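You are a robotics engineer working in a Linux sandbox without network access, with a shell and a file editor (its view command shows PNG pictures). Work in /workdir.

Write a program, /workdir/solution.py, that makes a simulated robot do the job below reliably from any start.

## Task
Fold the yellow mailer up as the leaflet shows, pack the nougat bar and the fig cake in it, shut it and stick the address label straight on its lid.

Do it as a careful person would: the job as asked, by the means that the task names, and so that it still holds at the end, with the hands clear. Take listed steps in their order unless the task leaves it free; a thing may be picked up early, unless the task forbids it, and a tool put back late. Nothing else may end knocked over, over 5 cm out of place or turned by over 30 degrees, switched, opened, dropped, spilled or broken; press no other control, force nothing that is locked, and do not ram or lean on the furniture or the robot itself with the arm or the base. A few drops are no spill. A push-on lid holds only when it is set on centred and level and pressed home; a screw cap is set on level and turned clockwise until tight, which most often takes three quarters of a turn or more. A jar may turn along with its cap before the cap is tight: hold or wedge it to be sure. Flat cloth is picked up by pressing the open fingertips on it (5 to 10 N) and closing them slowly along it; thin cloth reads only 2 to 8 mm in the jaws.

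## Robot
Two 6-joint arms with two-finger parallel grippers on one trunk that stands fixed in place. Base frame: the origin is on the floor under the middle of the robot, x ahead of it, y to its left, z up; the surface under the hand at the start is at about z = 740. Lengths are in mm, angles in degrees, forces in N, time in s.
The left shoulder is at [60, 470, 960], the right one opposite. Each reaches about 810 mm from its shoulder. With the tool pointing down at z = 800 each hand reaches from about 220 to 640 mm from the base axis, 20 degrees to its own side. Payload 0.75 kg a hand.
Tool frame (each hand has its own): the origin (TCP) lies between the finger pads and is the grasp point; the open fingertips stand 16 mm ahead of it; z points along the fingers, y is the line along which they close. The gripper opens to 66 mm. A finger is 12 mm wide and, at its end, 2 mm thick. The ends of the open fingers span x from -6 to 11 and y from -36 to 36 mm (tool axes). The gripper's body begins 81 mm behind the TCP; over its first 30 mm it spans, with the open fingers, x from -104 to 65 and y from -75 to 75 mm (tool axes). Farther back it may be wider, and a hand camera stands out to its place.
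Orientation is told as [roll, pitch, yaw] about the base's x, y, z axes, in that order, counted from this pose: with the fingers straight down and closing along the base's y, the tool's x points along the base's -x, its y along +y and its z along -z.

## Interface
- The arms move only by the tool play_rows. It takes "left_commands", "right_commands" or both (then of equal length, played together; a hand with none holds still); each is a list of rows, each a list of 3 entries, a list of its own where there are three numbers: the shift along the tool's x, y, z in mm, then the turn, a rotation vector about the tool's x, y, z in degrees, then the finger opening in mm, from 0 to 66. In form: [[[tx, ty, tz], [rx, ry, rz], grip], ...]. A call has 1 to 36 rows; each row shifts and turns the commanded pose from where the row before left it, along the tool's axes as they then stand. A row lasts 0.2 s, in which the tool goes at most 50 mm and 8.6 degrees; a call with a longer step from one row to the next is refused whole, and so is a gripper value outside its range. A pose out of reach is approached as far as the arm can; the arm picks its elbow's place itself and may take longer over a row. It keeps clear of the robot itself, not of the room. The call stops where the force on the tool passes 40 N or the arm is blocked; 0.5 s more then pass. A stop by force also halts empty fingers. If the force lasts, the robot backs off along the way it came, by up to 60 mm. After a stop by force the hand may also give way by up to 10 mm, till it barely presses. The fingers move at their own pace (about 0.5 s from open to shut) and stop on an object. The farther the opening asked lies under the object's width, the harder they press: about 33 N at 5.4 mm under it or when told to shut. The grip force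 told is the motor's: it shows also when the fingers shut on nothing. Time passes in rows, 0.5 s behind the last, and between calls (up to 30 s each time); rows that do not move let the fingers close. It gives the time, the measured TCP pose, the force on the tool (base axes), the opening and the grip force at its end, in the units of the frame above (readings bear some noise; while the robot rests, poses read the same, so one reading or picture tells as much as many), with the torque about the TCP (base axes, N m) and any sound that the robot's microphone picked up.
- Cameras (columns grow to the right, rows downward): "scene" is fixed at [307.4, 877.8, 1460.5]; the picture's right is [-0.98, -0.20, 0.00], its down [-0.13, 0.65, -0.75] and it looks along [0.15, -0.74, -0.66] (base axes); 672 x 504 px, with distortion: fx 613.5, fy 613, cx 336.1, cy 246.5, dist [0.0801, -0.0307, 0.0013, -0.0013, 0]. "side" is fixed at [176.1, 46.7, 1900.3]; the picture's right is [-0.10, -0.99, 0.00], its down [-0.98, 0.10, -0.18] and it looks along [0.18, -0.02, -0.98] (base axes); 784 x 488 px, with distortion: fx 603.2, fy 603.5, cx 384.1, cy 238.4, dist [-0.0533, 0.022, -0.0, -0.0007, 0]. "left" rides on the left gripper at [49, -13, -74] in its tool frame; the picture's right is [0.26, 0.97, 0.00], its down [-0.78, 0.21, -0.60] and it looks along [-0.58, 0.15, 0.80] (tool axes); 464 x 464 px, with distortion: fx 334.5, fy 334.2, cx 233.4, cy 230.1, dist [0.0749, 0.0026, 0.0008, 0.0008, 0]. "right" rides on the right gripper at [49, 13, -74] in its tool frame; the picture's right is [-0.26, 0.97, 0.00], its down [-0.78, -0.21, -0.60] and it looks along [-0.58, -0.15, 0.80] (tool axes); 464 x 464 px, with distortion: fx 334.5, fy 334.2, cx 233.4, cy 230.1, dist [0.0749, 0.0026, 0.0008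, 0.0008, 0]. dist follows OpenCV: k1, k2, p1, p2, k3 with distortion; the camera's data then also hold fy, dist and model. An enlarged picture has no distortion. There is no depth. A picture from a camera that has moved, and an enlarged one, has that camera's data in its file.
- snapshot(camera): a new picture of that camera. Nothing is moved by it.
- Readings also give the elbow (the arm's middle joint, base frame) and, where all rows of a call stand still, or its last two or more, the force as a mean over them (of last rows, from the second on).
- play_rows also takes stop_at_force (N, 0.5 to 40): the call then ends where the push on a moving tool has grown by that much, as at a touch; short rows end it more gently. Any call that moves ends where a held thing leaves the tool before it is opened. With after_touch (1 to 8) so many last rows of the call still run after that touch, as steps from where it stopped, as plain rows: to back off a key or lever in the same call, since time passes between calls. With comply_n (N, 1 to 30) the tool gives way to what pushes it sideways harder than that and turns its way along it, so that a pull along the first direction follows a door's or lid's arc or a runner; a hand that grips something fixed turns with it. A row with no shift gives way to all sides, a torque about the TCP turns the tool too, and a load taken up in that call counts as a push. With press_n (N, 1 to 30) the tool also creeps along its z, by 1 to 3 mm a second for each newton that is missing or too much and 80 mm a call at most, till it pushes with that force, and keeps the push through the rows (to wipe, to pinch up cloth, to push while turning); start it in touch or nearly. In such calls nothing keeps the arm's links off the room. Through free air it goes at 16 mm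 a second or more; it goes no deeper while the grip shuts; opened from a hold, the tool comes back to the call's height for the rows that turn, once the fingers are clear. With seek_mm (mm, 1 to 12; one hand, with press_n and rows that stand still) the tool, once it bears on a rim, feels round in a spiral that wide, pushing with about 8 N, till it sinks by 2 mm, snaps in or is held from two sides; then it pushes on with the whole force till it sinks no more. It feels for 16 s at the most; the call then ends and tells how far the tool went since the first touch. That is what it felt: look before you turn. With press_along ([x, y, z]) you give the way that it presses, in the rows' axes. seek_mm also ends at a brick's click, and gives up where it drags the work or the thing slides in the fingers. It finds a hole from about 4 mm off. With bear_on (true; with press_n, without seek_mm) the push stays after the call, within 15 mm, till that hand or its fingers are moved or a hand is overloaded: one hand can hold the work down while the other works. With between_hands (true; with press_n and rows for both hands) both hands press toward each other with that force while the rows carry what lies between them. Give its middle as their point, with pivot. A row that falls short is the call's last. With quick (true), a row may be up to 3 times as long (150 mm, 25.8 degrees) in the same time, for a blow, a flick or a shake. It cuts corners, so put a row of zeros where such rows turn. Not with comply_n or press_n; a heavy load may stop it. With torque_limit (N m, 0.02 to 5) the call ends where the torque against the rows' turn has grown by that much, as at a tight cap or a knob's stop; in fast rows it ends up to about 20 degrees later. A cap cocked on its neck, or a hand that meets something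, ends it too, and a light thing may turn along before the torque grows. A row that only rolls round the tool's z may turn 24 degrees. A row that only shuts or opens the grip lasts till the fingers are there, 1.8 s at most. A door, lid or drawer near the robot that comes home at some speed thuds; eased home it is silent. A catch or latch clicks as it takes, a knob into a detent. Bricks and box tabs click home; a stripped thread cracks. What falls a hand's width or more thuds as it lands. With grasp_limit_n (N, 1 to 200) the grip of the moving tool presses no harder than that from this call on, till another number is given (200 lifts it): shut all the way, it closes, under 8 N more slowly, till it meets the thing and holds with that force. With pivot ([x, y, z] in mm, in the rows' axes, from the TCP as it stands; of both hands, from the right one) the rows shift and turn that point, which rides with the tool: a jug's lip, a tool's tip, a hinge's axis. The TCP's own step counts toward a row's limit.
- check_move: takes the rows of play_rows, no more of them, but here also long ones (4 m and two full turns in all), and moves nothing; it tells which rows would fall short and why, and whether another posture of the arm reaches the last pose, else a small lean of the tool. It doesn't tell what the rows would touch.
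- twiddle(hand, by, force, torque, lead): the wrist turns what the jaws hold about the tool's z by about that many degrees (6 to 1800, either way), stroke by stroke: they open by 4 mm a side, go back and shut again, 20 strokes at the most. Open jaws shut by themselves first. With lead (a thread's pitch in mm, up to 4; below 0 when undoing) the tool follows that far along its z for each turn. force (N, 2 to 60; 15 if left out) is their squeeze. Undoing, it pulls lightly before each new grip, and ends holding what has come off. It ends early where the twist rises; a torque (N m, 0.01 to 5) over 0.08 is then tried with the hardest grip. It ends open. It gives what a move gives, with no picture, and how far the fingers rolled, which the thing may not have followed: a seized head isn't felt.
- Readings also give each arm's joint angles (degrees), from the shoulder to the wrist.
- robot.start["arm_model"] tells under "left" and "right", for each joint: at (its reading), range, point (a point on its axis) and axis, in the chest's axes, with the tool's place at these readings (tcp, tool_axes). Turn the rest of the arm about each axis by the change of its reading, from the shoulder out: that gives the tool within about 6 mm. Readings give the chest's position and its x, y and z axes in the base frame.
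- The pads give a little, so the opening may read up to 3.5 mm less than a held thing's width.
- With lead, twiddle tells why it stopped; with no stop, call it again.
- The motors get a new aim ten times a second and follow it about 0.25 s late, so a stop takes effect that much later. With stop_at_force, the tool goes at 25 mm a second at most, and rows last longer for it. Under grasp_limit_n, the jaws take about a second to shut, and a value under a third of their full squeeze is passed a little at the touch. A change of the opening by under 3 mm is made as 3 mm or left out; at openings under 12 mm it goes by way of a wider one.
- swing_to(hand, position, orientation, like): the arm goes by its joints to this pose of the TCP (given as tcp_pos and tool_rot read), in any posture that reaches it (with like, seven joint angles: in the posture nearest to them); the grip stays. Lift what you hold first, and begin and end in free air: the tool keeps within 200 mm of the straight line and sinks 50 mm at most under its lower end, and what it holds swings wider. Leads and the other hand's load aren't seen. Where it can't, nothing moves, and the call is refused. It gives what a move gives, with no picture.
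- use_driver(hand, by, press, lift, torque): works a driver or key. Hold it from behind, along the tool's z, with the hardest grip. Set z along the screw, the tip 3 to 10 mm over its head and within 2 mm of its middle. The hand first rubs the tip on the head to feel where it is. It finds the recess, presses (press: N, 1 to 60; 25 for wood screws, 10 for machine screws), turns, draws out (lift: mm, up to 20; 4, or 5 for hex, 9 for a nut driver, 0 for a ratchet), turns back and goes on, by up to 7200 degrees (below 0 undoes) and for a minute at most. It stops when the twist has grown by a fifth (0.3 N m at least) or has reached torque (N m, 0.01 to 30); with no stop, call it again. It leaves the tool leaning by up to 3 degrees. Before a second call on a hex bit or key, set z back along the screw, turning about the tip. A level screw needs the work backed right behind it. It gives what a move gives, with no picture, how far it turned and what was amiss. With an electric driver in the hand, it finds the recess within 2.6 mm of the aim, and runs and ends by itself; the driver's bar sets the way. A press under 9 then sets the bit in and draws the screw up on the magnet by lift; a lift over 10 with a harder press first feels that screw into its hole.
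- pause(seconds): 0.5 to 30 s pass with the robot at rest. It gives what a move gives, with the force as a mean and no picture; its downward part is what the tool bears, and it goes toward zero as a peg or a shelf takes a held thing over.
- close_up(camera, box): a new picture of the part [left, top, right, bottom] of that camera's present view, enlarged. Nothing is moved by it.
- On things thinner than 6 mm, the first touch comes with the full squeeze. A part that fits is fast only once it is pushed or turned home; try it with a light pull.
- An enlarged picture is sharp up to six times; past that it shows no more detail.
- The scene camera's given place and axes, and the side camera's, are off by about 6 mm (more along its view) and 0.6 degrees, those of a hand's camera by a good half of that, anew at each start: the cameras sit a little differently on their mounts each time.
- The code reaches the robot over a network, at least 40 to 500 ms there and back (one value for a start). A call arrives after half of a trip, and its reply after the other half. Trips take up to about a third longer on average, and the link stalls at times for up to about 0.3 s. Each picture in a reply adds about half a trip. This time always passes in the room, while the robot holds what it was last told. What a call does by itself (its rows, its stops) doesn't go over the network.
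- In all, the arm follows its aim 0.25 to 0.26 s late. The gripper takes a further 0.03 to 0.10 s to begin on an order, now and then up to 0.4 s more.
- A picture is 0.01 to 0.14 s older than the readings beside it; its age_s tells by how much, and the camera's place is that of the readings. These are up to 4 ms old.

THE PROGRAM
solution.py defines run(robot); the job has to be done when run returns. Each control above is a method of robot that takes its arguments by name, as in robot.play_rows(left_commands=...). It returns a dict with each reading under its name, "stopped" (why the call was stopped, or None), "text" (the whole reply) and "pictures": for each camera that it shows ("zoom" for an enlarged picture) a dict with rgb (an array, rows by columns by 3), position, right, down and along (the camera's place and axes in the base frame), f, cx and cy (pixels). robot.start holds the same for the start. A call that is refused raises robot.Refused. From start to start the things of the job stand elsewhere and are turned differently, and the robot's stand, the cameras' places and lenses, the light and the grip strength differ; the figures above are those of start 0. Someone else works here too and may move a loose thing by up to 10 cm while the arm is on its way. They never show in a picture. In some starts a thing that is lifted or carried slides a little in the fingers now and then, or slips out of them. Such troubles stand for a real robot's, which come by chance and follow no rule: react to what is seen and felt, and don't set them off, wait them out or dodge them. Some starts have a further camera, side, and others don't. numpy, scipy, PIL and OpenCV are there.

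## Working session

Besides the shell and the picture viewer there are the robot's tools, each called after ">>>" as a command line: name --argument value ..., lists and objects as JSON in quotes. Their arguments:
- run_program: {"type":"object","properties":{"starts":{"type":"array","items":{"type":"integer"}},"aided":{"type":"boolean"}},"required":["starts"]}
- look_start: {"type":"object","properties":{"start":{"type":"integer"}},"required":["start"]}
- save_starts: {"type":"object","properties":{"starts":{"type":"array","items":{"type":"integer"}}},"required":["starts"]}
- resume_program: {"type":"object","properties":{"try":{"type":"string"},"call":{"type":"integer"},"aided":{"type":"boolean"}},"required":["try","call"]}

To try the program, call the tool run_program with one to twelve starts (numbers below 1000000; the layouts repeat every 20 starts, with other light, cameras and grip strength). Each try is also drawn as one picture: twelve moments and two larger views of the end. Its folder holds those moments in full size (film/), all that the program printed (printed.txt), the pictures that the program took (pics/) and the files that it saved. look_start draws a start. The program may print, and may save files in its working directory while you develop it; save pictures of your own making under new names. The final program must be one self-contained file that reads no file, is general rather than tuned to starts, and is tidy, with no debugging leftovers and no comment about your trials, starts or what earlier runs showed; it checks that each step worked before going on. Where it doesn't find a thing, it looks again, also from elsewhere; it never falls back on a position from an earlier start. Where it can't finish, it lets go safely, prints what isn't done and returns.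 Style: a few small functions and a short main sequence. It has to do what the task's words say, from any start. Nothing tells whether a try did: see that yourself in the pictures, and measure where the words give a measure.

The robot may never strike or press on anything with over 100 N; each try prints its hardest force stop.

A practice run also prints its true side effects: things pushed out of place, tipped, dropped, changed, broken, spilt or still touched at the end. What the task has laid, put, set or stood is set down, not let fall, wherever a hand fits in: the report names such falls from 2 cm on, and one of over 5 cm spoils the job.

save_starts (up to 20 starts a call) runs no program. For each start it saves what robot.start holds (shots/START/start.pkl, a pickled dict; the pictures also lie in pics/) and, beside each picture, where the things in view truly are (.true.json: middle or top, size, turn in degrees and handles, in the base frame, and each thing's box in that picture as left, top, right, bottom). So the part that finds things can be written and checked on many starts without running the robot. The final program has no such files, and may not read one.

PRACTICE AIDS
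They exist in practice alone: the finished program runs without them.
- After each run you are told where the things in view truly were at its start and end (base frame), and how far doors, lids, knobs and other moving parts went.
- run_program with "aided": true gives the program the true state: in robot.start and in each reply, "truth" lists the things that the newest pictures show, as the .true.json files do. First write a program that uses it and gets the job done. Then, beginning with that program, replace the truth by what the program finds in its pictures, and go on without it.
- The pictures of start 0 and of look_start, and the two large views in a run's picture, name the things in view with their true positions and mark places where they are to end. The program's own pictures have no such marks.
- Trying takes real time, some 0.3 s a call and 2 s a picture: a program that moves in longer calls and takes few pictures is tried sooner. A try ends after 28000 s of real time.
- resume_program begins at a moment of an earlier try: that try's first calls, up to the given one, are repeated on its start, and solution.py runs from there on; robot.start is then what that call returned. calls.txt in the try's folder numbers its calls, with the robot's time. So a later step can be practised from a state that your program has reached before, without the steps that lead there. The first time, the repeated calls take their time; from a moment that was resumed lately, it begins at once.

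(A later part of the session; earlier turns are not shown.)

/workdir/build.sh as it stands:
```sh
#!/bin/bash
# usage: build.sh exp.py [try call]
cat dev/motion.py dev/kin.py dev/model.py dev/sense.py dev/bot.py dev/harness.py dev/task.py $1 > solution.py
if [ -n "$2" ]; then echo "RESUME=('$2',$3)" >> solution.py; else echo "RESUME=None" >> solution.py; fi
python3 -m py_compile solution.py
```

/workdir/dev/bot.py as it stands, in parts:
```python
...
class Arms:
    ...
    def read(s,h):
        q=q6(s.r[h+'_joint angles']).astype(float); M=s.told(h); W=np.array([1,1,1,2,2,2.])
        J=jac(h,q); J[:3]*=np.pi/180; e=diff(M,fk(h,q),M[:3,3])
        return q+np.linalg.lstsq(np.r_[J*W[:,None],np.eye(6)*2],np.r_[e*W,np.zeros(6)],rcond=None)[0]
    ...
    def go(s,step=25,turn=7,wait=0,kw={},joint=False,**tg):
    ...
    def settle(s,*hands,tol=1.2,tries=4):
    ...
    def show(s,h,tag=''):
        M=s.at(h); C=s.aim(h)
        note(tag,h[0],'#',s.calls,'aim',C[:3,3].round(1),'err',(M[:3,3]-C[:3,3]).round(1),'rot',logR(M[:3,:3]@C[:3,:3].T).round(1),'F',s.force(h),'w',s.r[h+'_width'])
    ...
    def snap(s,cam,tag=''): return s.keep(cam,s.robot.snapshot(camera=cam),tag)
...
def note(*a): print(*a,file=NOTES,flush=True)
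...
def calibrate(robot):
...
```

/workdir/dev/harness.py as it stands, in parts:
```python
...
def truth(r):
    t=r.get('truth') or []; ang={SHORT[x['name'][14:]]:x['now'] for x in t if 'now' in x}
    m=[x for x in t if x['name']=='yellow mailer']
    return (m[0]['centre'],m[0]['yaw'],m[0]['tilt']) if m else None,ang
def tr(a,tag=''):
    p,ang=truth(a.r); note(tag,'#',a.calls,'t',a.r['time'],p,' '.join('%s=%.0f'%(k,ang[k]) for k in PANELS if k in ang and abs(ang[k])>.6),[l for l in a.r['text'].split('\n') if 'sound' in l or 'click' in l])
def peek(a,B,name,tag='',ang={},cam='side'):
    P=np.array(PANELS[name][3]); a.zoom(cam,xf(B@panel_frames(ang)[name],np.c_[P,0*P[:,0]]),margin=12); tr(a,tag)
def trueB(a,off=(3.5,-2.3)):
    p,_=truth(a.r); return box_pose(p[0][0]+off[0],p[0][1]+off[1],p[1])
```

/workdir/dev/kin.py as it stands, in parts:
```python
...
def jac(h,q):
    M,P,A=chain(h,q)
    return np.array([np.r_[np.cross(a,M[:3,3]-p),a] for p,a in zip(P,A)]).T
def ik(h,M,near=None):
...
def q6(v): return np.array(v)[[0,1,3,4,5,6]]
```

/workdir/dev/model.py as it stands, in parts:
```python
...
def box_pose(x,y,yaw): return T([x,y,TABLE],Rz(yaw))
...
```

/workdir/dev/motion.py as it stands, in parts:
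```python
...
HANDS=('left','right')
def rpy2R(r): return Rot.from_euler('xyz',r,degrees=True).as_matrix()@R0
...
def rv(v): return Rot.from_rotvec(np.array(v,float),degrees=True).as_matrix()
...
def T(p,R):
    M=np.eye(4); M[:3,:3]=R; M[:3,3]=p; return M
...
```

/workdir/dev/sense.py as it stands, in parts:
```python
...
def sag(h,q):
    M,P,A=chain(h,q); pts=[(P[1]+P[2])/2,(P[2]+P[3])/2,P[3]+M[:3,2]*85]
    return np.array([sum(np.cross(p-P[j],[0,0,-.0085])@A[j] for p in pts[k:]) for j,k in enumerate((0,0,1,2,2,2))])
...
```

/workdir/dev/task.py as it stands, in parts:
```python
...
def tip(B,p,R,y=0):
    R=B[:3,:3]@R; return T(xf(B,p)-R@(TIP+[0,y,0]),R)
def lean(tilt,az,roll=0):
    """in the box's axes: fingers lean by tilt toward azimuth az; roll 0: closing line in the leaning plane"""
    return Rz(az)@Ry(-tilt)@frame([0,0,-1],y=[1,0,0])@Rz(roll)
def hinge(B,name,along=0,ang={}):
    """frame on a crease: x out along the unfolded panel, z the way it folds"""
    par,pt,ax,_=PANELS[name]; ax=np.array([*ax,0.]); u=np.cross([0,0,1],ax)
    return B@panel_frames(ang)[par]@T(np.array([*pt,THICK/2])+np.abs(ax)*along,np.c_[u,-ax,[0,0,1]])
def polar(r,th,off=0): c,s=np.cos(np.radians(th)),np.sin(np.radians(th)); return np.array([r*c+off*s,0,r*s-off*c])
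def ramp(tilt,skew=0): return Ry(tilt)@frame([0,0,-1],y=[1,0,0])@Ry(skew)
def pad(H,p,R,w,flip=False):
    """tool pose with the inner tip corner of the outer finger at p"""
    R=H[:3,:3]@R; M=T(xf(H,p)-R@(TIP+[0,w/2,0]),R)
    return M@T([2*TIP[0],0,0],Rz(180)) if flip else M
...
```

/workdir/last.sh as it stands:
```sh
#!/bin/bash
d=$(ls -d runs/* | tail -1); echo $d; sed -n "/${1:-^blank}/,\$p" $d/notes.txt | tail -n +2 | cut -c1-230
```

View /workdir/tmp/a.png

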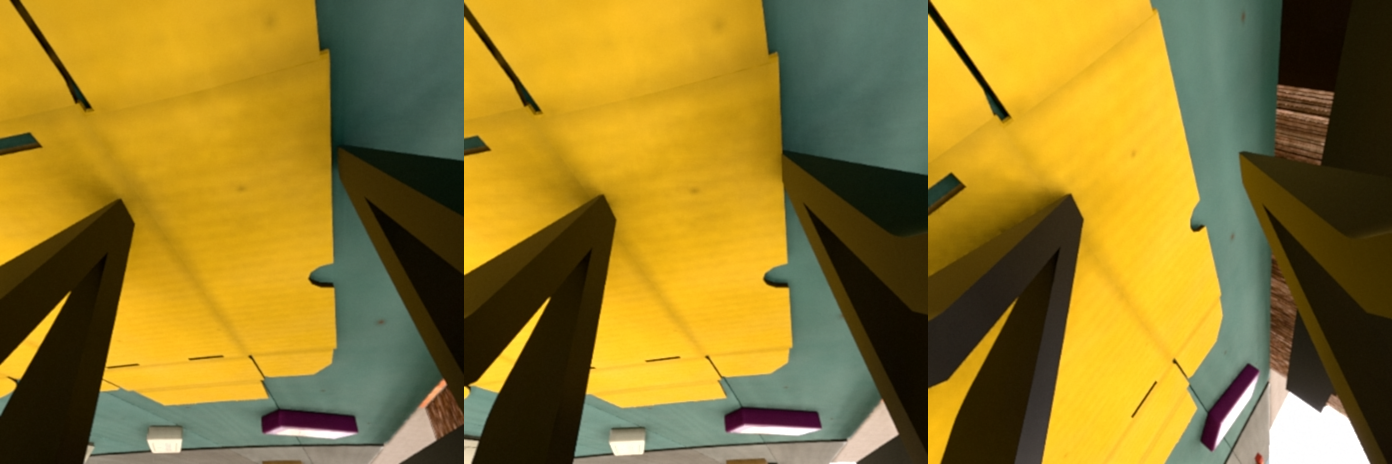

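```bash
cd /workdir && cat > exp/e7.py <<'E'
def main(robot):
    rig,a=calibrate(robot); B=box_pose(*rig.blank); a.snap('side')
    Rl=lean(20,0,180); Rr=lean(20,180,0)
    two=lambda B,z:dict(left=(tip(B,[-85,0,z],Rl),0),right=(tip(B,[85,0,z],Rr),0))
    a.go(joint=True,step=40,**two(B,50))
    a.go(**two(B,10)); a.settle('left','right')
    a.go(step=6,**two(B,-2))
    B=box_pose(440,0,-87); a.go(step=4,turn=1,**two(B,-2)); tr(a,'slow')
    a.go(**two(B,50)); B=trueB(a); peek(a,B,'front')
    Rl=lean(30,20,180)
    for name,tilt,skew,W,pen,hp,lp in [('A',0,-10,30,6,6,3),('B',10,0,30,6,6,3),('C',22,0,0,6,6,3),('D',10,0,30,3,6,3),('E',10,0,30,9,9,3),('F',25,0,30,6,6,3),('G',10,-20,30,6,6,3),('H',10,0,30,6,3,3)]:
        B=trueB(a); H=hinge(B,'front',40); R=ramp(tilt,skew); low=5.5*abs(np.sin(np.radians(skew)))+2*np.sin(np.radians(tilt))
        off=2 if W==0 else 0
        if W==0: Q=lambda u,z:(pad(H,[u+2,0,z+low-1.4],R,0),0)
        else: Q=lambda u,z:(pad(H,[u,0,z+low-1.4],R,W),W)
        a.go(joint=True,step=40,left=(tip(B,[20,40,30],Rl),0),right=Q(65,30))
        a.go(left=tip(B,[20,40,10],Rl),right=Q(65,8)); a.settle('left','right',tries=2)
        a.go(step=6,left=tip(B,[20,40,3-hp],Rl),right=Q(65,-lp)); a.show('left',name); a.show('right'); tr(a,'down')
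        a.go(step=4,left=tip(B,[20,25,3-hp],Rl)); a.show('left'); a.show('right'); tr(a,'drag')
        a.go(step=8,right=[Q(65-pen*.5,-1),Q(65-pen,5),Q(63-pen,14)]); a.show('right'); tr(a,'lift')
        hold=[]
        for i in range(5): a.r=a.robot.pause(seconds=1.); a.calls+=1; hold.append(round(truth(a.r)[1]['front'],1))
        note('   HOLD',name,hold)
        a.go(step=10,right=[Q(75,14),Q(75,30)]); a.go(left=tip(B,[20,25,30],Rl)); tr(a,'end')
E
./build.sh exp/e7.py 007_start11 38
```

```text
(no output)
```

>>> resume_program --try "007_start11" --call 38 --aided true

```text
start 11: the program ran to its end; ended at 249 s after 122 calls; force stops 0; side effects: none; picture: runs/015_start11/film.png
truly, at the start (base frame, mm): yellow mailer middle [333.0, -6.0, 741.0], turned -96.0 degrees; nougat bar middle [501.0, 412.0, 748.0], turned 69.0 degrees; yellow mailer inside top [337.0, -7.0, 743.0], turned -96.0 degrees; fig cake middle [291.0, 330.0, 749.0], turned 147.0 degrees; address label middle [477.0, -396.0, 816.0], turned -68.0 degrees; yellow mailer left inner wall middle [353.0, 186.0, 741.0], turned to 0.0 degrees (shut 90.0, open 0.0); yellow mailer left wall top middle [349.0, 154.0, 741.0], turned to 0.0 degrees (shut 90.0, open 0.0); yellow mailer left outer wall middle [346.0, 121.0, 741.0], turned to -0.0 degrees (shut 90.0, open 0.0); yellow mailer left back ear middle [432.0, 105.0, 741.0], turned to 0.0 degrees (shut 90.0, open 0.0); yellow mailer right outer wall middle [319.0, -134.0, 741.0], turned to -0.0 degrees (shut 90.0, open 0.0); yellow mailer right wall top middle [316.0, -166.0, 741.0], turned to 0.0 degrees (shut 90.0, open 0.0); yellow mailer right back ear middle [407.0, -136.0, 741.0], turned to 0.0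 degrees (shut 90.0, open 0.0); yellow mailer left front ear middle [258.0, 123.0, 741.0], turned to -0.0 degrees (shut 90.0, open 0.0); yellow mailer right inner wall middle [313.0, -198.0, 741.0], turned to 0.0 degrees (shut 90.0, open 0.0); yellow mailer right front ear middle [233.0, -118.0, 741.0], turned to -0.0 degrees (shut 90.0, open 0.0); yellow mailer back wall middle [421.0, -16.0, 741.0], turned to -0.0 degrees (shut 90.0, open 0.0)
truly, at the end (base frame, mm): yellow mailer middle [424.0, -6.0, 741.0], turned -97.0 degrees; nougat bar middle [501.0, 412.0, 748.0], turned 69.0 degrees; yellow mailer inside top [428.0, -6.0, 743.0], turned -97.0 degrees; fig cake middle [291.0, 330.0, 749.0], turned 147.0 degrees; address label middle [477.0, -396.0, 816.0], turned -68.0 degrees; yellow mailer front wall middle [337.0, 5.0, 742.0], turned to 1.0 degrees (shut 90.0, open 0.0); yellow mailer back wall middle [512.0, -17.0, 741.0], turned to -0.0 degrees (shut 90.0, open 0.0); yellow mailer right front ear middle [323.0, -116.0, 742.0], turned to -0.0 degrees (shut 90.0, open 0.0); yellow mailer right outer wall middle [409.0, -133.0, 742.0], turned to 0.0 degrees (shut 90.0, open 0.0); yellow mailer right back ear middle [496.0, -137.0, 742.0], turned to 0.0 degrees (shut 90.0, open 0.0); yellow mailer left outer wall middle [440.0, 121.0, 742.0], turned to 0.0 degrees (shut 90.0, open 0.0); yellow mailer left back ear middle [525.0, 104.0, 742.0], turned to 0.0 degrees (shut 90.0, open 0.0); yellow mailer right wall top middle [405.0, -166.0, 742.0], turned to -0.0 degrees (shut 90.0, open 0.0); yellow mailer lid middle [598.0, -27.0, 742.0], turned to 0.1 degrees (shut 90.0, open 0.0); yellow mailer left front ear middle [352.0, 125.0, 742.0], turned to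 -0.0 degrees (shut 90.0, open 0.0); yellow mailer left wall top middle [444.0, 154.0, 742.0], turned to -0.0 degrees (shut 90.0, open 0.0)
truly, parts that move: yellow mailer left inner wall turns from 90 (shut) to 0 (open) degrees: 0 at the start, 0 to 0 on the way, -0 at the end; yellow mailer left wall top turns from 90 (shut) to 0 (open) degrees: 0 at the start, 0 to 0 on the way, -0 at the end; yellow mailer left outer wall turns from 90 (shut) to 0 (open) degrees: -0 at the start, -0 to -0 on the way, 0 at the end; yellow mailer left back ear turns from 90 (shut) to 0 (open) degrees: 0 at the start, 0 to 0 on the way, 0 at the end; yellow mailer right outer wall turns from 90 (shut) to 0 (open) degrees: -0 at the start, -0 to 0.1 on the way, 0 at the end; yellow mailer right wall top turns from 90 (shut) to 0 (open) degrees: 0 at the start, 0 to 0 on the way, -0 at the end; yellow mailer right back ear turns from 90 (shut) to 0 (open) degrees: 0 at the start, 0 to 0 on the way, 0 at the end; yellow mailer left front ear turns from 90 (shut) to 0 (open) degrees: -0 at the start, -0 to -0 on the way, -0 at the end
```

```bash
cd /workdir && ./last.sh | cut -c1-130 | sed 's/rot \[[^]]*\]//'
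```

```text
runs/015_start11
slow # 46 t 95.7 ([425.0, 0.0, 741.0], -91.0, 0)  []
 # 48 t 97.0 ([425.0, 0.0, 742.0], -91.0, 0)  []
A l # 53 aim [468.1 -15.3 749.6] err [ 1.3 -1.2  6. ]  F [-11.2  13.3  11.1] w 0.0
 r # 53 aim [318.8 -40.4 752.7] err [0.8 0.7 6.4]  F [ -7.4 -10.9  18.9] w 29.6
down # 53 t 104.6 ([427.0, 1.0, 741.0], -91.0, 0)  []
 l # 54 aim [453.2 -15.1 749.6] err [8.6 0.7 6.1]  F [ 12.8 -11.   -2.6] w 0.0
 r # 54 aim [318.8 -40.4 752.7] err [1.  1.2 6.4]  F [ -6.6 -11.1  15.8] w 29.2
drag # 54 t 106.2 ([427.0, 1.0, 741.0], -92.0, 0)  []
 r # 55 aim [326.8 -40.6 769.7] err [ 3.   1.1 -0.2]  F [ 0.   0.6 -6. ] w 29.9
lift # 55 t 107.6 ([427.0, 0.0, 741.0], -92.0, 0)  []
   HOLD A [0.0, 0.0, 0.0, 0.0, 0.0]
end # 62 t 118.3 ([425.0, 0.0, 742.0], -92.0, 0)  []
B l # 67 aim [467.9 -16.  749.6] err [ 1.9 -2.1  6. ]  F [-9.  10.7  9.8] w 0.0
 r # 67 aim [315.5 -35.9 754.2] err [-0.6 -0.3  3.4]  F [-4.6 -7.6 14.6] w 30.3
down # 67 t 123.4 ([428.0, -4.0, 741.0], -92.0, 0)  []
 l # 68 aim [452.9 -15.5 749.6] err [ 6.2 -0.1  6. ]  F [ 11.4 -10.   -1.7] w 0.0
 r # 68 aim [315.5 -35.9 754.2] err [-0.6 -0.3  3.4]  F [-5.7 -8.4 15.6] w 30.3
drag # 68 t 124.8 ([419.0, -2.0, 741.0], -92.0, 0)  []
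 r # 69 aim [323.5 -36.2 771.2] err [-3.9  1.7 -4.5]  F [-2.8  2.8 -7.1] w 30.6
lift # 69 t 126.3 ([422.0, -2.0, 744.0], -92.0, 2) front=3 back=2 []
   HOLD B [3.2, 3.2, 3.2, 3.2, 3.2]
end # 76 t 137.1 ([425.0, -1.0, 742.0], -92.0, 0) front=1 []
C l # 81 aim [467.9 -17.  749.6] err [ 1.7 -3.4  5.8]  F [-11.1  12.3  13.1] w 0.0
 r # 81 aim [295.8 -36.2 751.2] err [-0.8 -1.2  2.8]  F [ -9.5 -16.8  13.4] w 0.0
down # 81 t 142.0 ([428.0, -5.0, 741.0], -92.0, 0) front=1 []
 l # 82 aim [452.9 -16.5 749.6] err [ 6.3 -0.8  5.9]  F [ 11.9 -11.4  -1.7] w 0.0
 r # 82 aim [295.8 -36.2 751.2] err [-0.9 -1.   2.8]  F [ -9.7 -15.4  14.2] w 0.0
drag # 82 t 143.5 ([419.0, -2.0, 741.0], -92.0, 0) front=1 []
 r # 83 aim [303.8 -36.5 768.2] err [-4.   1.5 -4.4]  F [-5.  -1.4 -8.3] w 0.0
lift # 83 t 144.9 ([422.0, -2.0, 744.0], -93.0, 2) front=4 back=2 []
   HOLD C [3.5, 3.5, 3.5, 0.8, 0.8]
end # 90 t 155.6 ([425.0, -1.0, 742.0], -92.0, 0) front=1 []
D l # 95 aim [467.9 -17.  749.6] err [ 4.  -1.4  6. ]  F [-10.3  12.   10.8] w 0.0
 r # 95 aim [315.5 -36.9 754.2] err [ 1.1 -0.3  3.4]  F [-3.8 -6.6 13.9] w 30.3
down # 95 t 160.5 ([428.0, -5.0, 741.0], -92.0, 0) front=1 []
 l # 96 aim [452.9 -16.5 749.6] err [7.2 0.4 6. ]  F [ 12.  -10.8  -2.5] w 0.0
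 r # 96 aim [315.5 -36.9 754.2] err [ 1.  -0.2  3.4]  F [-4.4 -8.1 16.1] w 30.3
drag # 96 t 161.9 ([420.0, -4.0, 741.0], -92.0, 0) front=1 []
 r # 97 aim [320.5 -37.1 771.2] err [-2.9  0.8 -4. ]  F [-3.   1.3 -6.4] w 30.6
lift # 97 t 163.4 ([420.0, -4.0, 744.0], -93.0, 2) front=3 back=2 []
   HOLD D [3.1, 3.1, 3.1, 3.1, 3.1]
end # 104 t 174.0 ([422.0, -3.0, 742.0], -93.0, 0) front=1 []
E l # 109 aim [464.7 -19.7 746.6] err [ 3.6 -2.5  8.9]  F [-10.3  10.6  11.6] w 0.0
 r # 109 aim [311.9 -36.9 754.2] err [ 1.  -1.8  3.3]  F [ -8.8 -14.6  14.3] w 30.3
down # 109 t 178.8 ([426.0, -8.0, 741.0], -93.0, 0) front=1 []
 l # 110 aim [449.7 -18.9 746.6] err [ 7.8 -1.5  8.9]  F [12.6 -9.3 -0.1] w 0.0
 r # 110 aim [311.9 -36.9 754.2] err [ 1.  -1.7  3.3]  F [ -8.1 -15.9  16.7] w 30.6
drag # 110 t 180.2 ([417.0, -7.0, 741.0], -93.0, 0) front=1 []
 r # 111 aim [322.9 -37.5 771.2] err [-5.   3.4 -4.4]  F [-5.8  0.7 -8.1] w 30.6
lift # 111 t 181.7 ([421.0, -6.0, 743.0], -94.0, 2) front=4 back=2 []
   HOLD E [4.2, 4.2, 4.2, 4.2, 4.2]
end # 118 t 192.6 ([421.0, -5.0, 742.0], -94.0, 0) front=1 []
F l # 123 aim [463.4 -22.4 749.6] err [ 2.8 -0.8  5.9]  F [-10.8  11.4  10.8] w 0.0
 r # 123 aim [305.6 -36.6 757.3] err [ 0.1 -1.6  3.4]  F [-10.8 -19.9  18.1] w 29.9
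down # 123 t 197.7 ([423.0, -9.0, 741.0], -94.0, 0) front=1 []
 l # 124 aim [448.4 -21.3 749.6] err [ 7.2 -0.6  6.2]  F [ 13.7 -11.2  -2. ] w 0.0
 r # 124 aim [305.6 -36.6 757.3] err [ 0.  -1.3  3.4]  F [ -9.4 -17.6  16.9] w 29.9
drag # 124 t 199.2 ([415.0, -8.0, 742.0], -94.0, 0) front=1 []
 r # 125 aim [313.6 -37.1 774.3] err [-3.   1.7 -4.3]  F [-5.9 -1.2 -8.1] w 30.6
lift # 125 t 200.6 ([420.0, -7.0, 744.0], -95.0, 2) front=3 back=2 []
   HOLD F [3.4, 3.4, 3.4, 3.4, 3.4]
end # 132 t 211.3 ([423.0, -7.0, 742.0], -95.0, 0) front=1 []
G l # 137 aim [465.1 -25.1 749.6] err [ 1.1 -2.2  6.2]  F [-9.3 10.   9.7] w 0.0
 r # 137 aim [311.5 -42.  756.1] err [-0.2 -1.1  3.7]  F [ -7.6 -13.8  15.3] w 30.3
down # 137 t 216.9 ([426.0, -10.0, 741.0], -95.0, 0) front=1 []
 l # 138 aim [450.2 -23.8 749.6] err [ 5.7 -1.   6.1]  F [ 12.7 -11.8  -0.7] w 0.0
 r # 138 aim [311.5 -42.  756.1] err [-0.2 -1.   3.7]  F [ -7.6 -15.6  18. ] w 30.3
drag # 138 t 218.3 ([417.0, -8.0, 741.0], -95.0, 0) front=1 []
 r # 139 aim [319.4 -42.7 773.1] err [-4.   1.6 -3.7]  F [-5.8  0.1 -8.5] w 30.6
lift # 139 t 219.8 ([421.0, -8.0, 744.0], -96.0, 2) front=3 back=2 []
   HOLD G [3.2, 3.2, 3.2, 3.2, 3.2]
end # 146 t 230.6 ([424.0, -7.0, 742.0], -96.0, 0) front=1 []
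H l # 151 aim [465.9 -25.7 752.6] err [ 2.3 -0.4  3.1]  F [-10.7  10.1   8.2] w 0.0
 r # 151 aim [312.4 -34.9 754.2] err [-0.4 -0.7  3.4]  F [ -9.3 -16.1  13.8] w 30.3
down # 151 t 235.7 ([425.0, -8.0, 741.0], -96.0, 0) front=1 []
 l # 152 aim [450.9 -24.2 752.6] err [5.9 0.  3.2]  F [ 14.  -12.2  -2.9] w 0.0
 r # 152 aim [312.4 -34.9 754.2] err [-0.5 -0.6  3.4]  F [ -8.6 -14.9  14.3] w 30.3
drag # 152 t 237.1 ([417.0, -7.0, 741.0], -96.0, 0) front=1 []
 r # 153 aim [320.4 -35.8 771.2] err [-4.4  1.2 -4.9]  F [-4.5  0.  -7.6] w 30.6
lift # 153 t 238.6 ([421.0, -7.0, 744.0], -96.0, 2) front=3 back=2 []
   HOLD H [2.7, 2.7, 2.7, 2.7, 2.7]
end # 160 t 249.2 ([424.0, -6.0, 741.0], -97.0, 0) front=1 []
```

```bash
cd /workdir && python3 - <<'E'
s=open('exp/e7.py').read()
s=s[:s.index("    Rl=lean(30,20,180)")]
s+='''    Rl=lean(30,10,180); W=30
    for name,tilt,pen,hp in [('B',20,6,8),('E',20,10,12),('E',10,14,12)]:
        B=trueB(a); H=hinge(B,'front',45); R=ramp(tilt,-10); low=1+2*np.sin(np.radians(tilt))
        Q=lambda u,z:(pad(H,[u,0,z+low-1.4],R,W),W)
        P=lambda r,th,off=0:(pad(H,polar(r,th,off),R,W),W)
        a.go(joint=True,step=40,left=(tip(B,[-35,-30,30],Rl),0),right=Q(65,30))
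        a.go(left=tip(B,[-35,-30,10],Rl),right=Q(65,8)); a.settle('left','right',tries=2)
        a.go(step=6,left=tip(B,[-35,-30,3-hp],Rl),right=Q(65,-3)); a.show('left',name); a.show('right'); tr(a,'down')
        a.go(step=4,left=tip(B,[-35,-45,3-hp],Rl)); a.show('left'); a.show('right'); tr(a,'drag')
        H=H@T([5,0,0],np.eye(3)); r=59.5-pen
        for ths in ((0,5,10),(15,20),(25,30),(35,40),(45,50),(55,60)):
            a.go(step=8,wait=2,right=[P(r+(pen/2 if t==0 else 0),t) for t in ths]); a.show('right'); tr(a,ths)
        a.go(step=8,right=[P(72,55),P(72,30)]); tr(a,'rel')
        if truth(a.r)[1]['front']>12: break
        a.go(step=10,right=Q(75,30)); a.go(left=tip(B,[-35,-45,30],Rl)); tr(a,'end')
    else: return
    a.go(step=6,right=[P(70,5),P(56,7)]); tr(a,'under')
    a.go(step=6,wait=2,right=[P(56-t/6,t) for t in (20,30,40,50,60)]); tr(a,60); a.show('right')
    for th in (75,90,105,120):
        a.go(step=6,wait=2,right=[P(47,t,1.4) for t in (th-15,th)]); tr(a,th); a.show('right')
        a.go(step=6,right=[P(47,t,1.4) for t in (th-20,th-45)]); tr(a,'rel')
    a.r=a.robot.pause(seconds=20); tr(a,'later')
'''
open('exp/e8.py','w').write(s)
E
./build.sh exp/e8.py 015_start11 48
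```

```text
(no output)
```

>>> resume_program --try "015_start11" --call 48 --aided true

```text
start 11: the program ran to its end; ended at 162 s after 45 calls; force stops 0; side effects: none; picture: runs/016_start11/film.png
truly, at the start (base frame, mm): yellow mailer middle [333.0, -6.0, 741.0], turned -96.0 degrees; nougat bar middle [501.0, 412.0, 748.0], turned 69.0 degrees; yellow mailer inside top [337.0, -7.0, 743.0], turned -96.0 degrees; fig cake middle [291.0, 330.0, 749.0], turned 147.0 degrees; address label middle [477.0, -396.0, 816.0], turned -68.0 degrees; yellow mailer left inner wall middle [353.0, 186.0, 741.0], turned to 0.0 degrees (shut 90.0, open 0.0); yellow mailer left wall top middle [349.0, 154.0, 741.0], turned to 0.0 degrees (shut 90.0, open 0.0); yellow mailer left outer wall middle [346.0, 121.0, 741.0], turned to -0.0 degrees (shut 90.0, open 0.0); yellow mailer left back ear middle [432.0, 105.0, 741.0], turned to 0.0 degrees (shut 90.0, open 0.0); yellow mailer right outer wall middle [319.0, -134.0, 741.0], turned to -0.0 degrees (shut 90.0, open 0.0); yellow mailer right wall top middle [316.0, -166.0, 741.0], turned to 0.0 degrees (shut 90.0, open 0.0); yellow mailer right back ear middle [407.0, -136.0, 741.0], turned to 0.0 degrees (shut 90.0, open 0.0); yellow mailer left front ear middle [258.0, 123.0, 741.0], turned to -0.0 degrees (shut 90.0, open 0.0); yellow mailer right inner wall middle [313.0, -198.0, 741.0], turned to 0.0 degrees (shut 90.0, open 0.0); yellow mailer right front ear middle [233.0, -118.0, 741.0], turned to -0.0 degrees (shut 90.0, open 0.0); yellow mailer back wall middle [421.0, -16.0, 741.0], turned to -0.0 degrees (shut 90.0, open 0.0)
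truly, at the end (base frame, mm): yellow mailer middle [415.0, 0.0, 742.0], turned -81.0 degrees; nougat bar middle [501.0, 412.0, 748.0], turned 69.0 degrees; yellow mailer inside top [419.0, 1.0, 743.0], turned -81.0 degrees; fig cake middle [291.0, 330.0, 749.0], turned 147.0 degrees; address label middle [477.0, -396.0, 816.0], turned -68.0 degrees; yellow mailer front wall middle [328.0, -14.0, 742.0], turned to 0.1 degrees (shut 90.0, open 0.0); yellow mailer left front ear middle [310.0, 106.0, 742.0], turned to 0.0 degrees (shut 90.0, open 0.0); yellow mailer left outer wall middle [395.0, 126.0, 742.0], turned to 0.0 degrees (shut 90.0, open 0.0); yellow mailer right front ear middle [348.0, -133.0, 742.0], turned to 0.0 degrees (shut 90.0, open 0.0); yellow mailer left wall top middle [390.0, 159.0, 742.0], turned to 0.0 degrees (shut 90.0, open 0.0); yellow mailer back wall middle [503.0, 14.0, 742.0], turned to -0.0 degrees (shut 90.0, open 0.0); yellow mailer left back ear middle [482.0, 133.0, 742.0], turned to 0.0 degrees (shut 90.0, open 0.0); yellow mailer left inner wall middle [385.0, 191.0, 742.0], turned to -0.0 degrees (shut 90.0, open 0.0); yellow mailer right outer wall middle [435.0, -126.0, 742.0], turned to 0.0 degrees (shut 90.0, open 0.0); yellow mailer right wall top middle [440.0, -159.0, 742.0], turned to -0.0 degrees (shut 90.0, open 0.0); yellow mailer right inner wall middle [445.0, -191.0, 742.0], turned to 0.0 degrees (shut 90.0, open 0.0)
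truly, parts that move: yellow mailer left inner wall turns from 90 (shut) to 0 (open) degrees: 0 at the start, 0 to 0 on the way, -0 at the end; yellow mailer left wall top turns from 90 (shut) to 0 (open) degrees: 0 at the start, 0 to 0 on the way, 0 at the end; yellow mailer left outer wall turns from 90 (shut) to 0 (open) degrees: -0 at the start, -0 to -0 on the way, 0 at the end; yellow mailer left back ear turns from 90 (shut) to 0 (open) degrees: 0 at the start, 0 to 0 on the way, 0 at the end; yellow mailer right outer wall turns from 90 (shut) to 0 (open) degrees: -0 at the start, -0 to -0 on the way, 0 at the end; yellow mailer right wall top turns from 90 (shut) to 0 (open) degrees: 0 at the start, 0 to 0 on the way, -0 at the end; yellow mailer right back ear turns from 90 (shut) to 0 (open) degrees: 0 at the start, 0 to 0 on the way, 0 at the end; yellow mailer left front ear turns from 90 (shut) to 0 (open) degrees: -0 at the start, -0 to -0 on the way, 0 at the end
```

```bash
cd /workdir && ./last.sh | cut -c1-130 | sed 's/rot \[[^]]*\]//'; head -c 700 runs/016*/printed.txt
```

```text
runs/016_start11
slow # 46 t 95.7 ([425.0, 0.0, 741.0], -91.0, 0)  []
 # 48 t 97.0 ([425.0, 0.0, 742.0], -91.0, 0)  []
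B l # 53 aim [400.5  40.8 747.6] err [ 4.  -2.1  8. ]  F [-8.3  9.7 16. ] w 0.0
 r # 53 aim [312.8 -45.3 757.6] err [-0.3 -1.9  3.3]  F [ -8.6 -14.9  16.9] w 30.3
down # 53 t 107.7 ([426.0, -2.0, 741.0], -90.0, 0)  []
 l # 54 aim [385.5  41.  747.6] err [ 8.7 -0.8  8. ]  F [10.7 -8.5 -1.4] w 0.0
 r # 54 aim [312.8 -45.3 757.6] err [-0.4 -1.8  3.3]  F [ -9.8 -15.6  20. ] w 30.3
drag # 54 t 109.2 ([418.0, -1.0, 742.0], -90.0, 0)  []
 r # 55 aim [320.1 -45.5 769.6] err [4.1 0.8 0.9]  F [ 0.1  0.9 -6.3] w 29.9
(0, 5, 10) # 55 t 110.8 ([420.0, 0.0, 742.0], -88.0, 0)  []
 r # 56 aim [322.5 -45.5 778.7] err [2.9 0.3 1.3]  F [-0.3  0.4 -6.7] w 29.9
(15, 20) # 56 t 112.2 ([419.0, 0.0, 742.0], -88.0, 0)  []
 r # 57 aim [326.5 -45.6 787.1] err [ 2.9 -0.3  0.6]  F [-0.8 -0.8 -6.7] w 29.9
(25, 30) # 57 t 113.7 ([419.0, 0.0, 742.0], -88.0, 0)  []
 r # 58 aim [331.8 -45.7 794.7] err [3.7 0.2 1.4]  F [-0.4 -0.5 -6.5] w 29.9
(35, 40) # 58 t 115.2 ([419.0, 0.0, 742.0], -88.0, 0)  []
 r # 59 aim [338.4 -45.8 801.3] err [3.5 0.8 1.3]  F [-1.1 -0.5 -6.6] w 29.9
(45, 50) # 59 t 116.6 ([419.0, 0.0, 742.0], -88.0, 0)  []
 r # 60 aim [346.  -45.9 806.7] err [2.7 0.2 0.7]  F [-0.7 -0.2 -6.3] w 29.9
(55, 60) # 60 t 118.0 ([419.0, 0.0, 742.0], -88.0, 0)  []
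rel # 61 t 120.1 ([419.0, 0.0, 742.0], -88.0, 0)  []
end # 63 t 122.2 ([418.0, 1.0, 742.0], -88.0, 0)  []
E l # 68 aim [391.2  40.2 743.6] err [ 3.9 -4.5 11.7]  F [-8.5 10.6 18.3] w 0.0
 r # 68 aim [308.2 -50.3 757.6] err [ 0.4 -0.3  3.4]  F [-6.4 -8.6 14.8] w 30.3
down # 68 t 127.2 ([422.0, -4.0, 741.0], -88.0, 0)  []
 l # 69 aim [376.2  39.7 743.6] err [11.4 -1.7 12.1]  F [10.3 -7.4  0.7] w 0.0
 r # 69 aim [308.2 -50.3 757.6] err [ 0.2 -0.2  3.3]  F [ -7.3 -11.6  18.6] w 30.3
drag # 69 t 128.6 ([416.0, -2.0, 741.0], -88.0, 0)  []
 r # 70 aim [319.5 -49.9 769. ] err [5.2 1.1 3.2]  F [-0.5  0.8 -6.6] w 29.9
(0, 5, 10) # 70 t 130.3 ([417.0, -1.0, 742.0], -86.0, 0)  []
 r # 71 aim [321.7 -49.9 777.3] err [4.7 0.3 2.7]  F [-0.1  0.3 -6.6] w 29.9
(15, 20) # 71 t 131.7 ([416.0, -1.0, 742.0], -86.0, 0)  []
 r # 72 aim [325.3 -49.7 785.1] err [3.7 0.9 2.5]  F [-0.5 -0.6 -6.4] w 29.9
(25, 30) # 72 t 133.2 ([416.0, -1.0, 742.0], -86.0, 0)  []
 r # 73 aim [330.3 -49.6 792.2] err [4.6 0.3 1.9]  F [-1.  -0.6 -6.6] w 29.9
(35, 40) # 73 t 134.6 ([416.0, -1.0, 742.0], -86.0, 0)  []
 r # 74 aim [336.4 -49.4 798.3] err [ 3.5 -0.2  1.3]  F [-0.6 -0.4 -6.5] w 29.9
(45, 50) # 74 t 136.0 ([416.0, -1.0, 742.0], -86.0, 0)  []
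 r # 75 aim [343.4 -49.1 803.2] err [ 3.2 -0.1  1.2]  F [-0.8 -0.7 -6.6] w 29.9
(55, 60) # 75 t 137.5 ([416.0, -1.0, 742.0], -86.0, 0)  []
rel # 76 t 139.6 ([415.0, -1.0, 742.0], -86.0, 0)  []
end # 78 t 141.6 ([414.0, 0.0, 742.0], -86.0, 0)  []
E l # 83 aim [385.8  38.2 743.6] err [ 4.6 -4.7 12. ]  F [-7.7 10.3 17.7] w 0.0
 r # 83 aim [309.1 -55.  755.4] err [-0.2 -1.8  3.3]  F [ -5.4 -10.1  15.8] w 30.6
down # 83 t 146.9 ([418.0, -5.0, 741.0], -86.0, 0)  []
 l # 84 aim [370.8  37.1 743.6] err [10.3 -2.5 12.1]  F [ 9.  -6.8  0.8] w 0.0
 r # 84 aim [309.1 -55.  755.4] err [-0.1 -1.7  3.3]  F [ -6.6 -11.9  18.5] w 30.6
drag # 84 t 148.3 ([411.0, -5.0, 741.0], -85.0, 0)  []
 r # 85 aim [324.3 -54.  766.4] err [ 3.3 -1.   2.1]  F [ 0.6  2.4 -5.6] w 29.9
(0, 5, 10) # 85 t 150.4 ([418.0, -1.0, 742.0], -81.0, 0)  []
 r # 86 aim [326.3 -53.8 774.1] err [ 2.9 -0.5  1.9]  F [-0.6 -0.2 -6.3] w 29.9
(15, 20) # 86 t 151.9 ([417.0, -1.0, 742.0], -81.0, 0)  []
 r # 87 aim [329.7 -53.6 781.2] err [3.  0.  2.3]  F [-0.8 -0.4 -6.4] w 29.9
(25, 30) # 87 t 153.3 ([417.0, -1.0, 742.0], -81.0, 0)  []
 r # 88 aim [334.2 -53.3 787.7] err [2.8 0.  0.6]  F [-0.7 -0.4 -5.8] w 29.9
(35, 40) # 88 t 154.8 ([417.0, -1.0, 742.0], -81.0, 0)  []
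 r # 89 aim [339.8 -52.9 793.4] err [4.  0.1 1. ]  F [-0.1  1.  -6.4] w 29.9
(45, 50) # 89 t 156.2 ([417.0, -1.0, 742.0], -81.0, 0)  []
 r # 90 aim [346.3 -52.4 797.9] err [3.6 1.  1.9]  F [-1.7 -1.8 -5.2] w 29.9
(55, 60) # 90 t 157.7 ([417.0, -1.0, 742.0], -81.0, 0)  []
rel # 91 t 159.9 ([416.0, -1.0, 742.0], -81.0, 0)  []
end # 93 t 162.0 ([415.0, 0.0, 742.0], -81.0, 0)  []
```

```bash
cd /workdir && python3 - <<'E'
s=open('exp/e8.py').read()
s=s.replace("Rl=lean(30,10,180)","Rl=lean(35,15,180)").replace("[('B',20,6,8),('E',20,10,12),('E',10,14,12)]","[('B',20,7,10),('E',20,12,14)]")
s=s.replace("[-35,-30,","[30,0,").replace("[-35,-45,","[30,-17,").replace("'front',45","'front',35")
s=s.replace("a.show('right'); tr(a,ths)","a.show('right'); tr(a,ths)\n            if truth(a.r)[1]['front']<1.5: break")
open('exp/e8.py','w').write(s)
E
./build.sh exp/e8.py 015_start11 48
```

```text
(no output)
```

>>> resume_program --try "015_start11" --call 48 --aided true

```text
start 11: the program ran to its end; ended at 129 s after 20 calls; force stops 0; side effects: none; picture: runs/017_start11/film.png
truly, at the start (base frame, mm): yellow mailer middle [333.0, -6.0, 741.0], turned -96.0 degrees; nougat bar middle [501.0, 412.0, 748.0], turned 69.0 degrees; yellow mailer inside top [337.0, -7.0, 743.0], turned -96.0 degrees; fig cake middle [291.0, 330.0, 749.0], turned 147.0 degrees; address label middle [477.0, -396.0, 816.0], turned -68.0 degrees; yellow mailer left inner wall middle [353.0, 186.0, 741.0], turned to 0.0 degrees (shut 90.0, open 0.0); yellow mailer left wall top middle [349.0, 154.0, 741.0], turned to 0.0 degrees (shut 90.0, open 0.0); yellow mailer left outer wall middle [346.0, 121.0, 741.0], turned to -0.0 degrees (shut 90.0, open 0.0);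 yellow mailer left back ear middle [432.0, 105.0, 741.0], turned to 0.0 degrees (shut 90.0, open 0.0); yellow mailer right outer wall middle [319.0, -134.0, 741.0], turned to -0.0 degrees (shut 90.0, open 0.0); yellow mailer right wall top middle [316.0, -166.0, 741.0], turned to 0.0 degrees (shut 90.0, open 0.0); yellow mailer right back ear middle [407.0, -136.0, 741.0], turned to 0.0 degrees (shut 90.0, open 0.0); yellow mailer left front ear middle [258.0, 123.0, 741.0], turned to -0.0 degrees (shut 90.0, open 0.0); yellow mailer right inner wall middle [313.0, -198.0, 741.0], turned to 0.0 degrees (shut 90.0, open 0.0); yellow mailer right front ear middle [233.0, -118.0, 741.0], turned to -0.0 degrees (shut 90.0, open 0.0); yellow mailer back wall middle [421.0, -16.0, 741.0], turned to -0.0 degrees (shut 90.0, open 0.0)
truly, at the end (base frame, mm): yellow mailer middle [419.0, -3.0, 742.0], turned -91.0 degrees; nougat bar middle [501.0, 412.0, 748.0], turned 69.0 degrees; yellow mailer inside top [423.0, -3.0, 743.0], turned -91.0 degrees; fig cake middle [291.0, 330.0, 749.0], turned 147.0 degrees; address label middle [477.0, -396.0, 816.0], turned -68.0 degrees; yellow mailer front wall middle [331.0, -2.0, 742.0], turned to 0.8 degrees (shut 90.0, open 0.0); yellow mailer right front ear middle [330.0, -123.0, 742.0], turned to 0.0 degrees (shut 90.0, open 0.0); yellow mailer back wall middle [508.0, -4.0, 742.0], turned to -0.0 degrees (shut 90.0, open 0.0); yellow mailer right outer wall middle [417.0, -131.0, 742.0], turned to 0.0 degrees (shut 90.0, open 0.0); yellow mailer left outer wall middle [421.0, 125.0, 742.0], turned to 0.0 degrees (shut 90.0, open 0.0); yellow mailer right wall top middle [417.0, -164.0, 742.0], turned to 0.0 degrees (shut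 90.0, open 0.0); yellow mailer right back ear middle [505.0, -125.0, 742.0], turned to 0.0 degrees (shut 90.0, open 0.0); yellow mailer left front ear middle [334.0, 119.0, 742.0], turned to 0.0 degrees (shut 90.0, open 0.0); yellow mailer left back ear middle [508.0, 117.0, 742.0], turned to 0.0 degrees (shut 90.0, open 0.0); yellow mailer left wall top middle [421.0, 158.0, 742.0], turned to 0.0 degrees (shut 90.0, open 0.0); yellow mailer right inner wall middle [417.0, -196.0, 742.0], turned to 0.0 degrees (shut 90.0, open 0.0)
truly, parts that move: yellow mailer left inner wall turns from 90 (shut) to 0 (open) degrees: 0 at the start, 0 to 0 on the way, -0 at the end; yellow mailer left wall top turns from 90 (shut) to 0 (open) degrees: 0 at the start, 0 to 0 on the way, 0 at the end; yellow mailer left outer wall turns from 90 (shut) to 0 (open) degrees: -0 at the start, -0 to -0 on the way, 0 at the end; yellow mailer left back ear turns from 90 (shut) to 0 (open) degrees: 0 at the start, 0 to 0 on the way, 0 at the end; yellow mailer right outer wall turns from 90 (shut) to 0 (open) degrees: -0 at the start, -0 to -0 on the way, 0 at the end; yellow mailer right wall top turns from 90 (shut) to 0 (open) degrees: 0 at the start, 0 to 0 on the way, 0 at the end; yellow mailer right back ear turns from 90 (shut) to 0 (open) degrees: 0 at the start, 0 to 0 on the way, 0 at the end; yellow mailer left front ear turns from 90 (shut) to 0 (open) degrees: -0 at the start, -0 to -0 on the way, 0 at the end
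```

```bash
cd /workdir && ./last.sh | cut -c1-130 | sed 's/rot \[[^]]*\]//'; head -c 700 runs/017*/printed.txt
```

```text
runs/017_start11
slow # 46 t 95.7 ([425.0, 0.0, 741.0], -91.0, 0)  []
 # 48 t 97.0 ([425.0, 0.0, 742.0], -91.0, 0)  []
B l # 53 aim [428.4 -23.6 744.9] err [ 2.4 -5.   9.9]  F [-7.4 11.1 14.4] w 0.0
 r # 53 aim [313.  -35.3 757.6] err [-0.7 -1.9  3.3]  F [ -9.  -16.8  18.8] w 30.3
down # 53 t 107.8 ([428.0, -5.0, 741.0], -90.0, 0)  []
 l # 54 aim [411.4 -23.3 744.9] err [ 9.6 -1.3 10.1]  F [11.  -8.  -0.8] w 0.0
 r # 54 aim [313.  -35.3 757.6] err [-0.9 -1.8  3.3]  F [-10.6 -16.9  19.3] w 30.3
drag # 54 t 109.5 ([419.0, -2.0, 741.0], -90.0, 0)  []
 r # 55 aim [321.3 -35.5 769.5] err [ 3.9 -0.5 -0.1]  F [-1.  -0.8 -6.9] w 29.9
(0, 5, 10) # 55 t 111.2 ([422.0, -2.0, 741.0], -90.0, 0)  []
rel # 56 t 114.0 ([422.0, -2.0, 742.0], -91.0, 0)  []
end # 58 t 116.1 ([420.0, -1.0, 742.0], -91.0, 0)  []
E l # 63 aim [423.4 -24.6 740.9] err [ 4.9 -6.  13.9]  F [-5.3  8.2 13.1] w 0.0
 r # 63 aim [308.  -36.3 757.6] err [ 0.4 -0.1  3.5]  F [-4.5 -6.  13.2] w 30.3
down # 63 t 121.0 ([425.0, -8.0, 741.0], -90.0, 0)  []
 l # 64 aim [406.4 -24.3 740.9] err [11.9 -2.4 13.9]  F [10.3 -6.2  0.9] w 0.0
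 r # 64 aim [308.  -36.3 757.6] err [ 0.2 -0.1  3.4]  F [-4.4 -7.3 14.9] w 29.9
drag # 64 t 122.6 ([416.0, -4.0, 741.0], -90.0, 0)  []
 r # 65 aim [321.2 -36.6 768.6] err [ 4.1 -0.2  0.1]  F [-0.5 -1.1 -5.7] w 29.9
(0, 5, 10) # 65 t 124.3 ([423.0, -5.0, 741.0], -90.0, 0) front=1 []
rel # 66 t 127.2 ([422.0, -5.0, 741.0], -90.0, 0) front=1 []
end # 68 t 129.2 ([419.0, -3.0, 742.0], -91.0, 0) front=1 []
```

```bash
cd /workdir && cat > tmp/lib.py <<'E'
import os
os.chdir('/workdir/tmp')
for f in ('motion','kin','model','sense','bot','harness','task'): exec(open('/workdir/dev/%s.py'%f).read())
E
cat > tmp/stiff.py <<'E'
exec(open('/workdir/tmp/lib.py').read())
D={h:[] for h in HANDS}
for run in ('015_start11','016_start11','017_start11','014_start11'):
    st,tape=pickle.load(open('/workdir/runs/%s/tape.pkl'%run,'rb'))
    C={h:T(st[h+'_tcp_pos'],rpy2R(st[h+'_tool_rot'])) for h in HANDS}
    for i,(n,k,r) in enumerate(tape):
        if n!='play_rows': continue
        for h in HANDS:
            if h+'_commands' not in k: continue
            for row in k[h+'_commands']: C[h]=C[h]@T(row[0],rv(row[1]))
            if run!='015_start11' and i<48: continue
            M=T(r[h+'_tcp_pos'],rpy2R(r[h+'_tool_rot'])); q0=q6(r[h+'_joint angles']).astype(float)
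            q=ik(h,M,q0); qc=ik(h,C[h],q0); J=jac(h,q); J[:3]/=1000
            W=np.r_[r[h+'_force'],r[h+'_moment']]
            if abs(q[4])>20: D[h].append(np.r_[qc-q,J.T@W,sag(h,q)])
np.set_printoptions(precision=3,suppress=True)
for h in HANDS:
    X=np.array(D[h]); print(h,len(X))
    for j in range(6):
        A=np.c_[X[:,j],np.ones(len(X)),X[:,12+j]]; c=np.linalg.lstsq(A,X[:,6+j],rcond=None)[0]
        print(j+1,'Nm/deg',c,'res',np.std(A@c-X[:,6+j]).round(3),'range',X[:,j].min().round(2),X[:,j].max().round(2))
print(tape[-3][2]['text'])
E
python3 tmp/stiff.py
```

```text
left 111
1 Nm/deg [-2.845  0.124  0.   ] res 0.654 range -0.44 0.89
2 Nm/deg [-1.093  0.563 -0.162] res 1.68 range -2.56 1.91
3 Nm/deg [-3.714 -5.546  1.882] res 1.839 range -1.1 1.46
4 Nm/deg [-0.046 -0.002 -0.142] res 0.137 range -0.57 1.76
5 Nm/deg [-1.334  0.62  -5.328] res 1.854 range -1.22 0.62
6 Nm/deg [ 0.034 -0.001  0.   ] res 0.045 range -1.92 1.08
right 160
1 Nm/deg [-1.758  0.402  0.   ] res 0.548 range -0.79 0.63
2 Nm/deg [-1.461 -0.816  0.022] res 1.402 range -2.68 1.81
3 Nm/deg [-3.904  1.075  0.272] res 1.738 range -0.78 1.3
4 Nm/deg [-0.187  0.054  0.493] res 0.248 range -0.74 1.2
5 Nm/deg [-0.829 -0.224 -2.451] res 1.582 range -1.81 0.44
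6 Nm/deg [-0.015 -0.004 -0.   ] res 0.054 range -1.15 1.14
time: 156.0
left_tcp_pos: [414.3, 60.9, 753.9]
left_tool_rot: [-20.9, -0.9, 22.5]
left_force: [-3.7, 5.2, 11.5]
left_moment: [0.03, 0.11, -0.05]
left_width: 0.0
left_gripper_force: 24.4
left_joint angles: [46.7, 43.0, 0.0, 88.4, 13.4, 29.3, 58.4]
left_elbow: [230.0, 289.1, 1138.9]
right_tcp_pos: [377.4, -57.2, 790.5]
right_tool_rot: [2.5, -14.6, 89.2]
right_force: [-9.2, -9.5, 1.1]
right_moment: [0.06, -0.21, -0.04]
right_width: 29.9
right_gripper_force: 0.0
right_joint angles: [48.1, 40.0, 0.0, 84.0, 15.6, 47.6, -51.2]
right_elbow: [219.1, -292.9, 1152.0]
right joints allow a turn about the tool's z of: [220.0, -120.0]
chest position: [-0.3, 0.3, 959.9]
chest axes: [[1.0, 0.0, 0.0002], [0.0, 1.0, -0.0001], [-0.0002, 0.0001, 1.0]]
```

```bash
cd /workdir && python3 - <<'E'
s=open('tmp/stiff.py').read()
s=s.replace("D[h].append(np.r_[qc-q,J.T@W,sag(h,q)])","D[h].append((qc-q,J,W,sag(h,q)))")
s=s[:s.index("for h in HANDS:\n    X=")]
s+='''
for h in HANDS:
  for name,inv in (('full',lambda J:np.linalg.inv(J.T)[:3]),('pos',lambda J:np.linalg.pinv(J[:3].T)),('pos3',lambda J:np.c_[np.linalg.inv(J[:3,:3].T),np.zeros((3,3))]),('damp',lambda J:(np.linalg.inv(J@J.T+1e-2*np.eye(6))@J)[:3])):
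    A=np.concatenate([np.c_[inv(J)*d,inv(J),inv(J)*g] for d,J,W,g in D[h]]); b=np.concatenate([W[:3] for d,J,W,g in D[h]])
    c=np.linalg.lstsq(A,b,rcond=1e-6)[0]; print(h,name,c[:6],c[6:12],c[12:],np.std(A@c-b).round(2),b.std().round(1))
'''
open('tmp/stiff.py','w').write(s)
E
python3 tmp/stiff.py
```

```text
left full [-1.537 -2.037 -1.159 -0.532  0.816  0.285] [ 3.45   2.731 -1.841 -2.065  0.65  -3.928] [ 0.    -0.367  0.81  16.99   2.986 -0.   ] 3.07 8.0
left pos [-3.456 -1.944 -4.767 -6.828 -3.835 -0.   ] [ 1.551  0.542 -7.272 -5.348  0.483 -0.   ] [ 0.    -0.195  2.074 -0.848 -3.558 -0.   ] 3.4 8.0
left pos3 [-2.289 -2.179 -1.546 -0.    -0.    -0.   ] [ 0.064  0.652 -3.511  0.     0.     0.   ] [ 0.    -0.247  1.067  0.     0.     0.   ] 3.83 8.0
left damp [-1.462 -2.789 -2.665 -1.334  1.771  0.829] [ 3.975  2.609 -5.861 -2.424 -0.277 -4.378] [-0.    -0.484  1.899 13.554  6.555  0.   ] 3.27 8.0
right full [-2.094 -1.889 -1.627 -0.729 -0.061  0.508] [-2.209  8.297  2.679  3.027  0.857  2.808] [-0.    -0.991 -0.131  7.922  4.742  0.   ] 3.38 6.7
right pos [-2.061 -1.873 -6.558 -1.598 -5.231 -0.   ] [ 0.548  1.735  0.03   0.143  0.581 -0.   ] [ 0.    -0.236  0.372 11.145 -5.305  0.   ] 2.79 6.7
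right pos3 [-1.867 -1.876 -2.137  0.     0.     0.   ] [0.435 4.391 0.351 0.    0.    0.   ] [ 0.    -0.679  0.247  0.     0.     0.   ] 3.74 6.7
right damp [-2.341 -2.382 -2.695 -0.728 -0.021  0.491] [-1.406 10.048  2.5    2.095  0.842  1.95 ] [ 0.    -1.25   0.087  7.091  5.583  0.   ] 3.3 6.7
```

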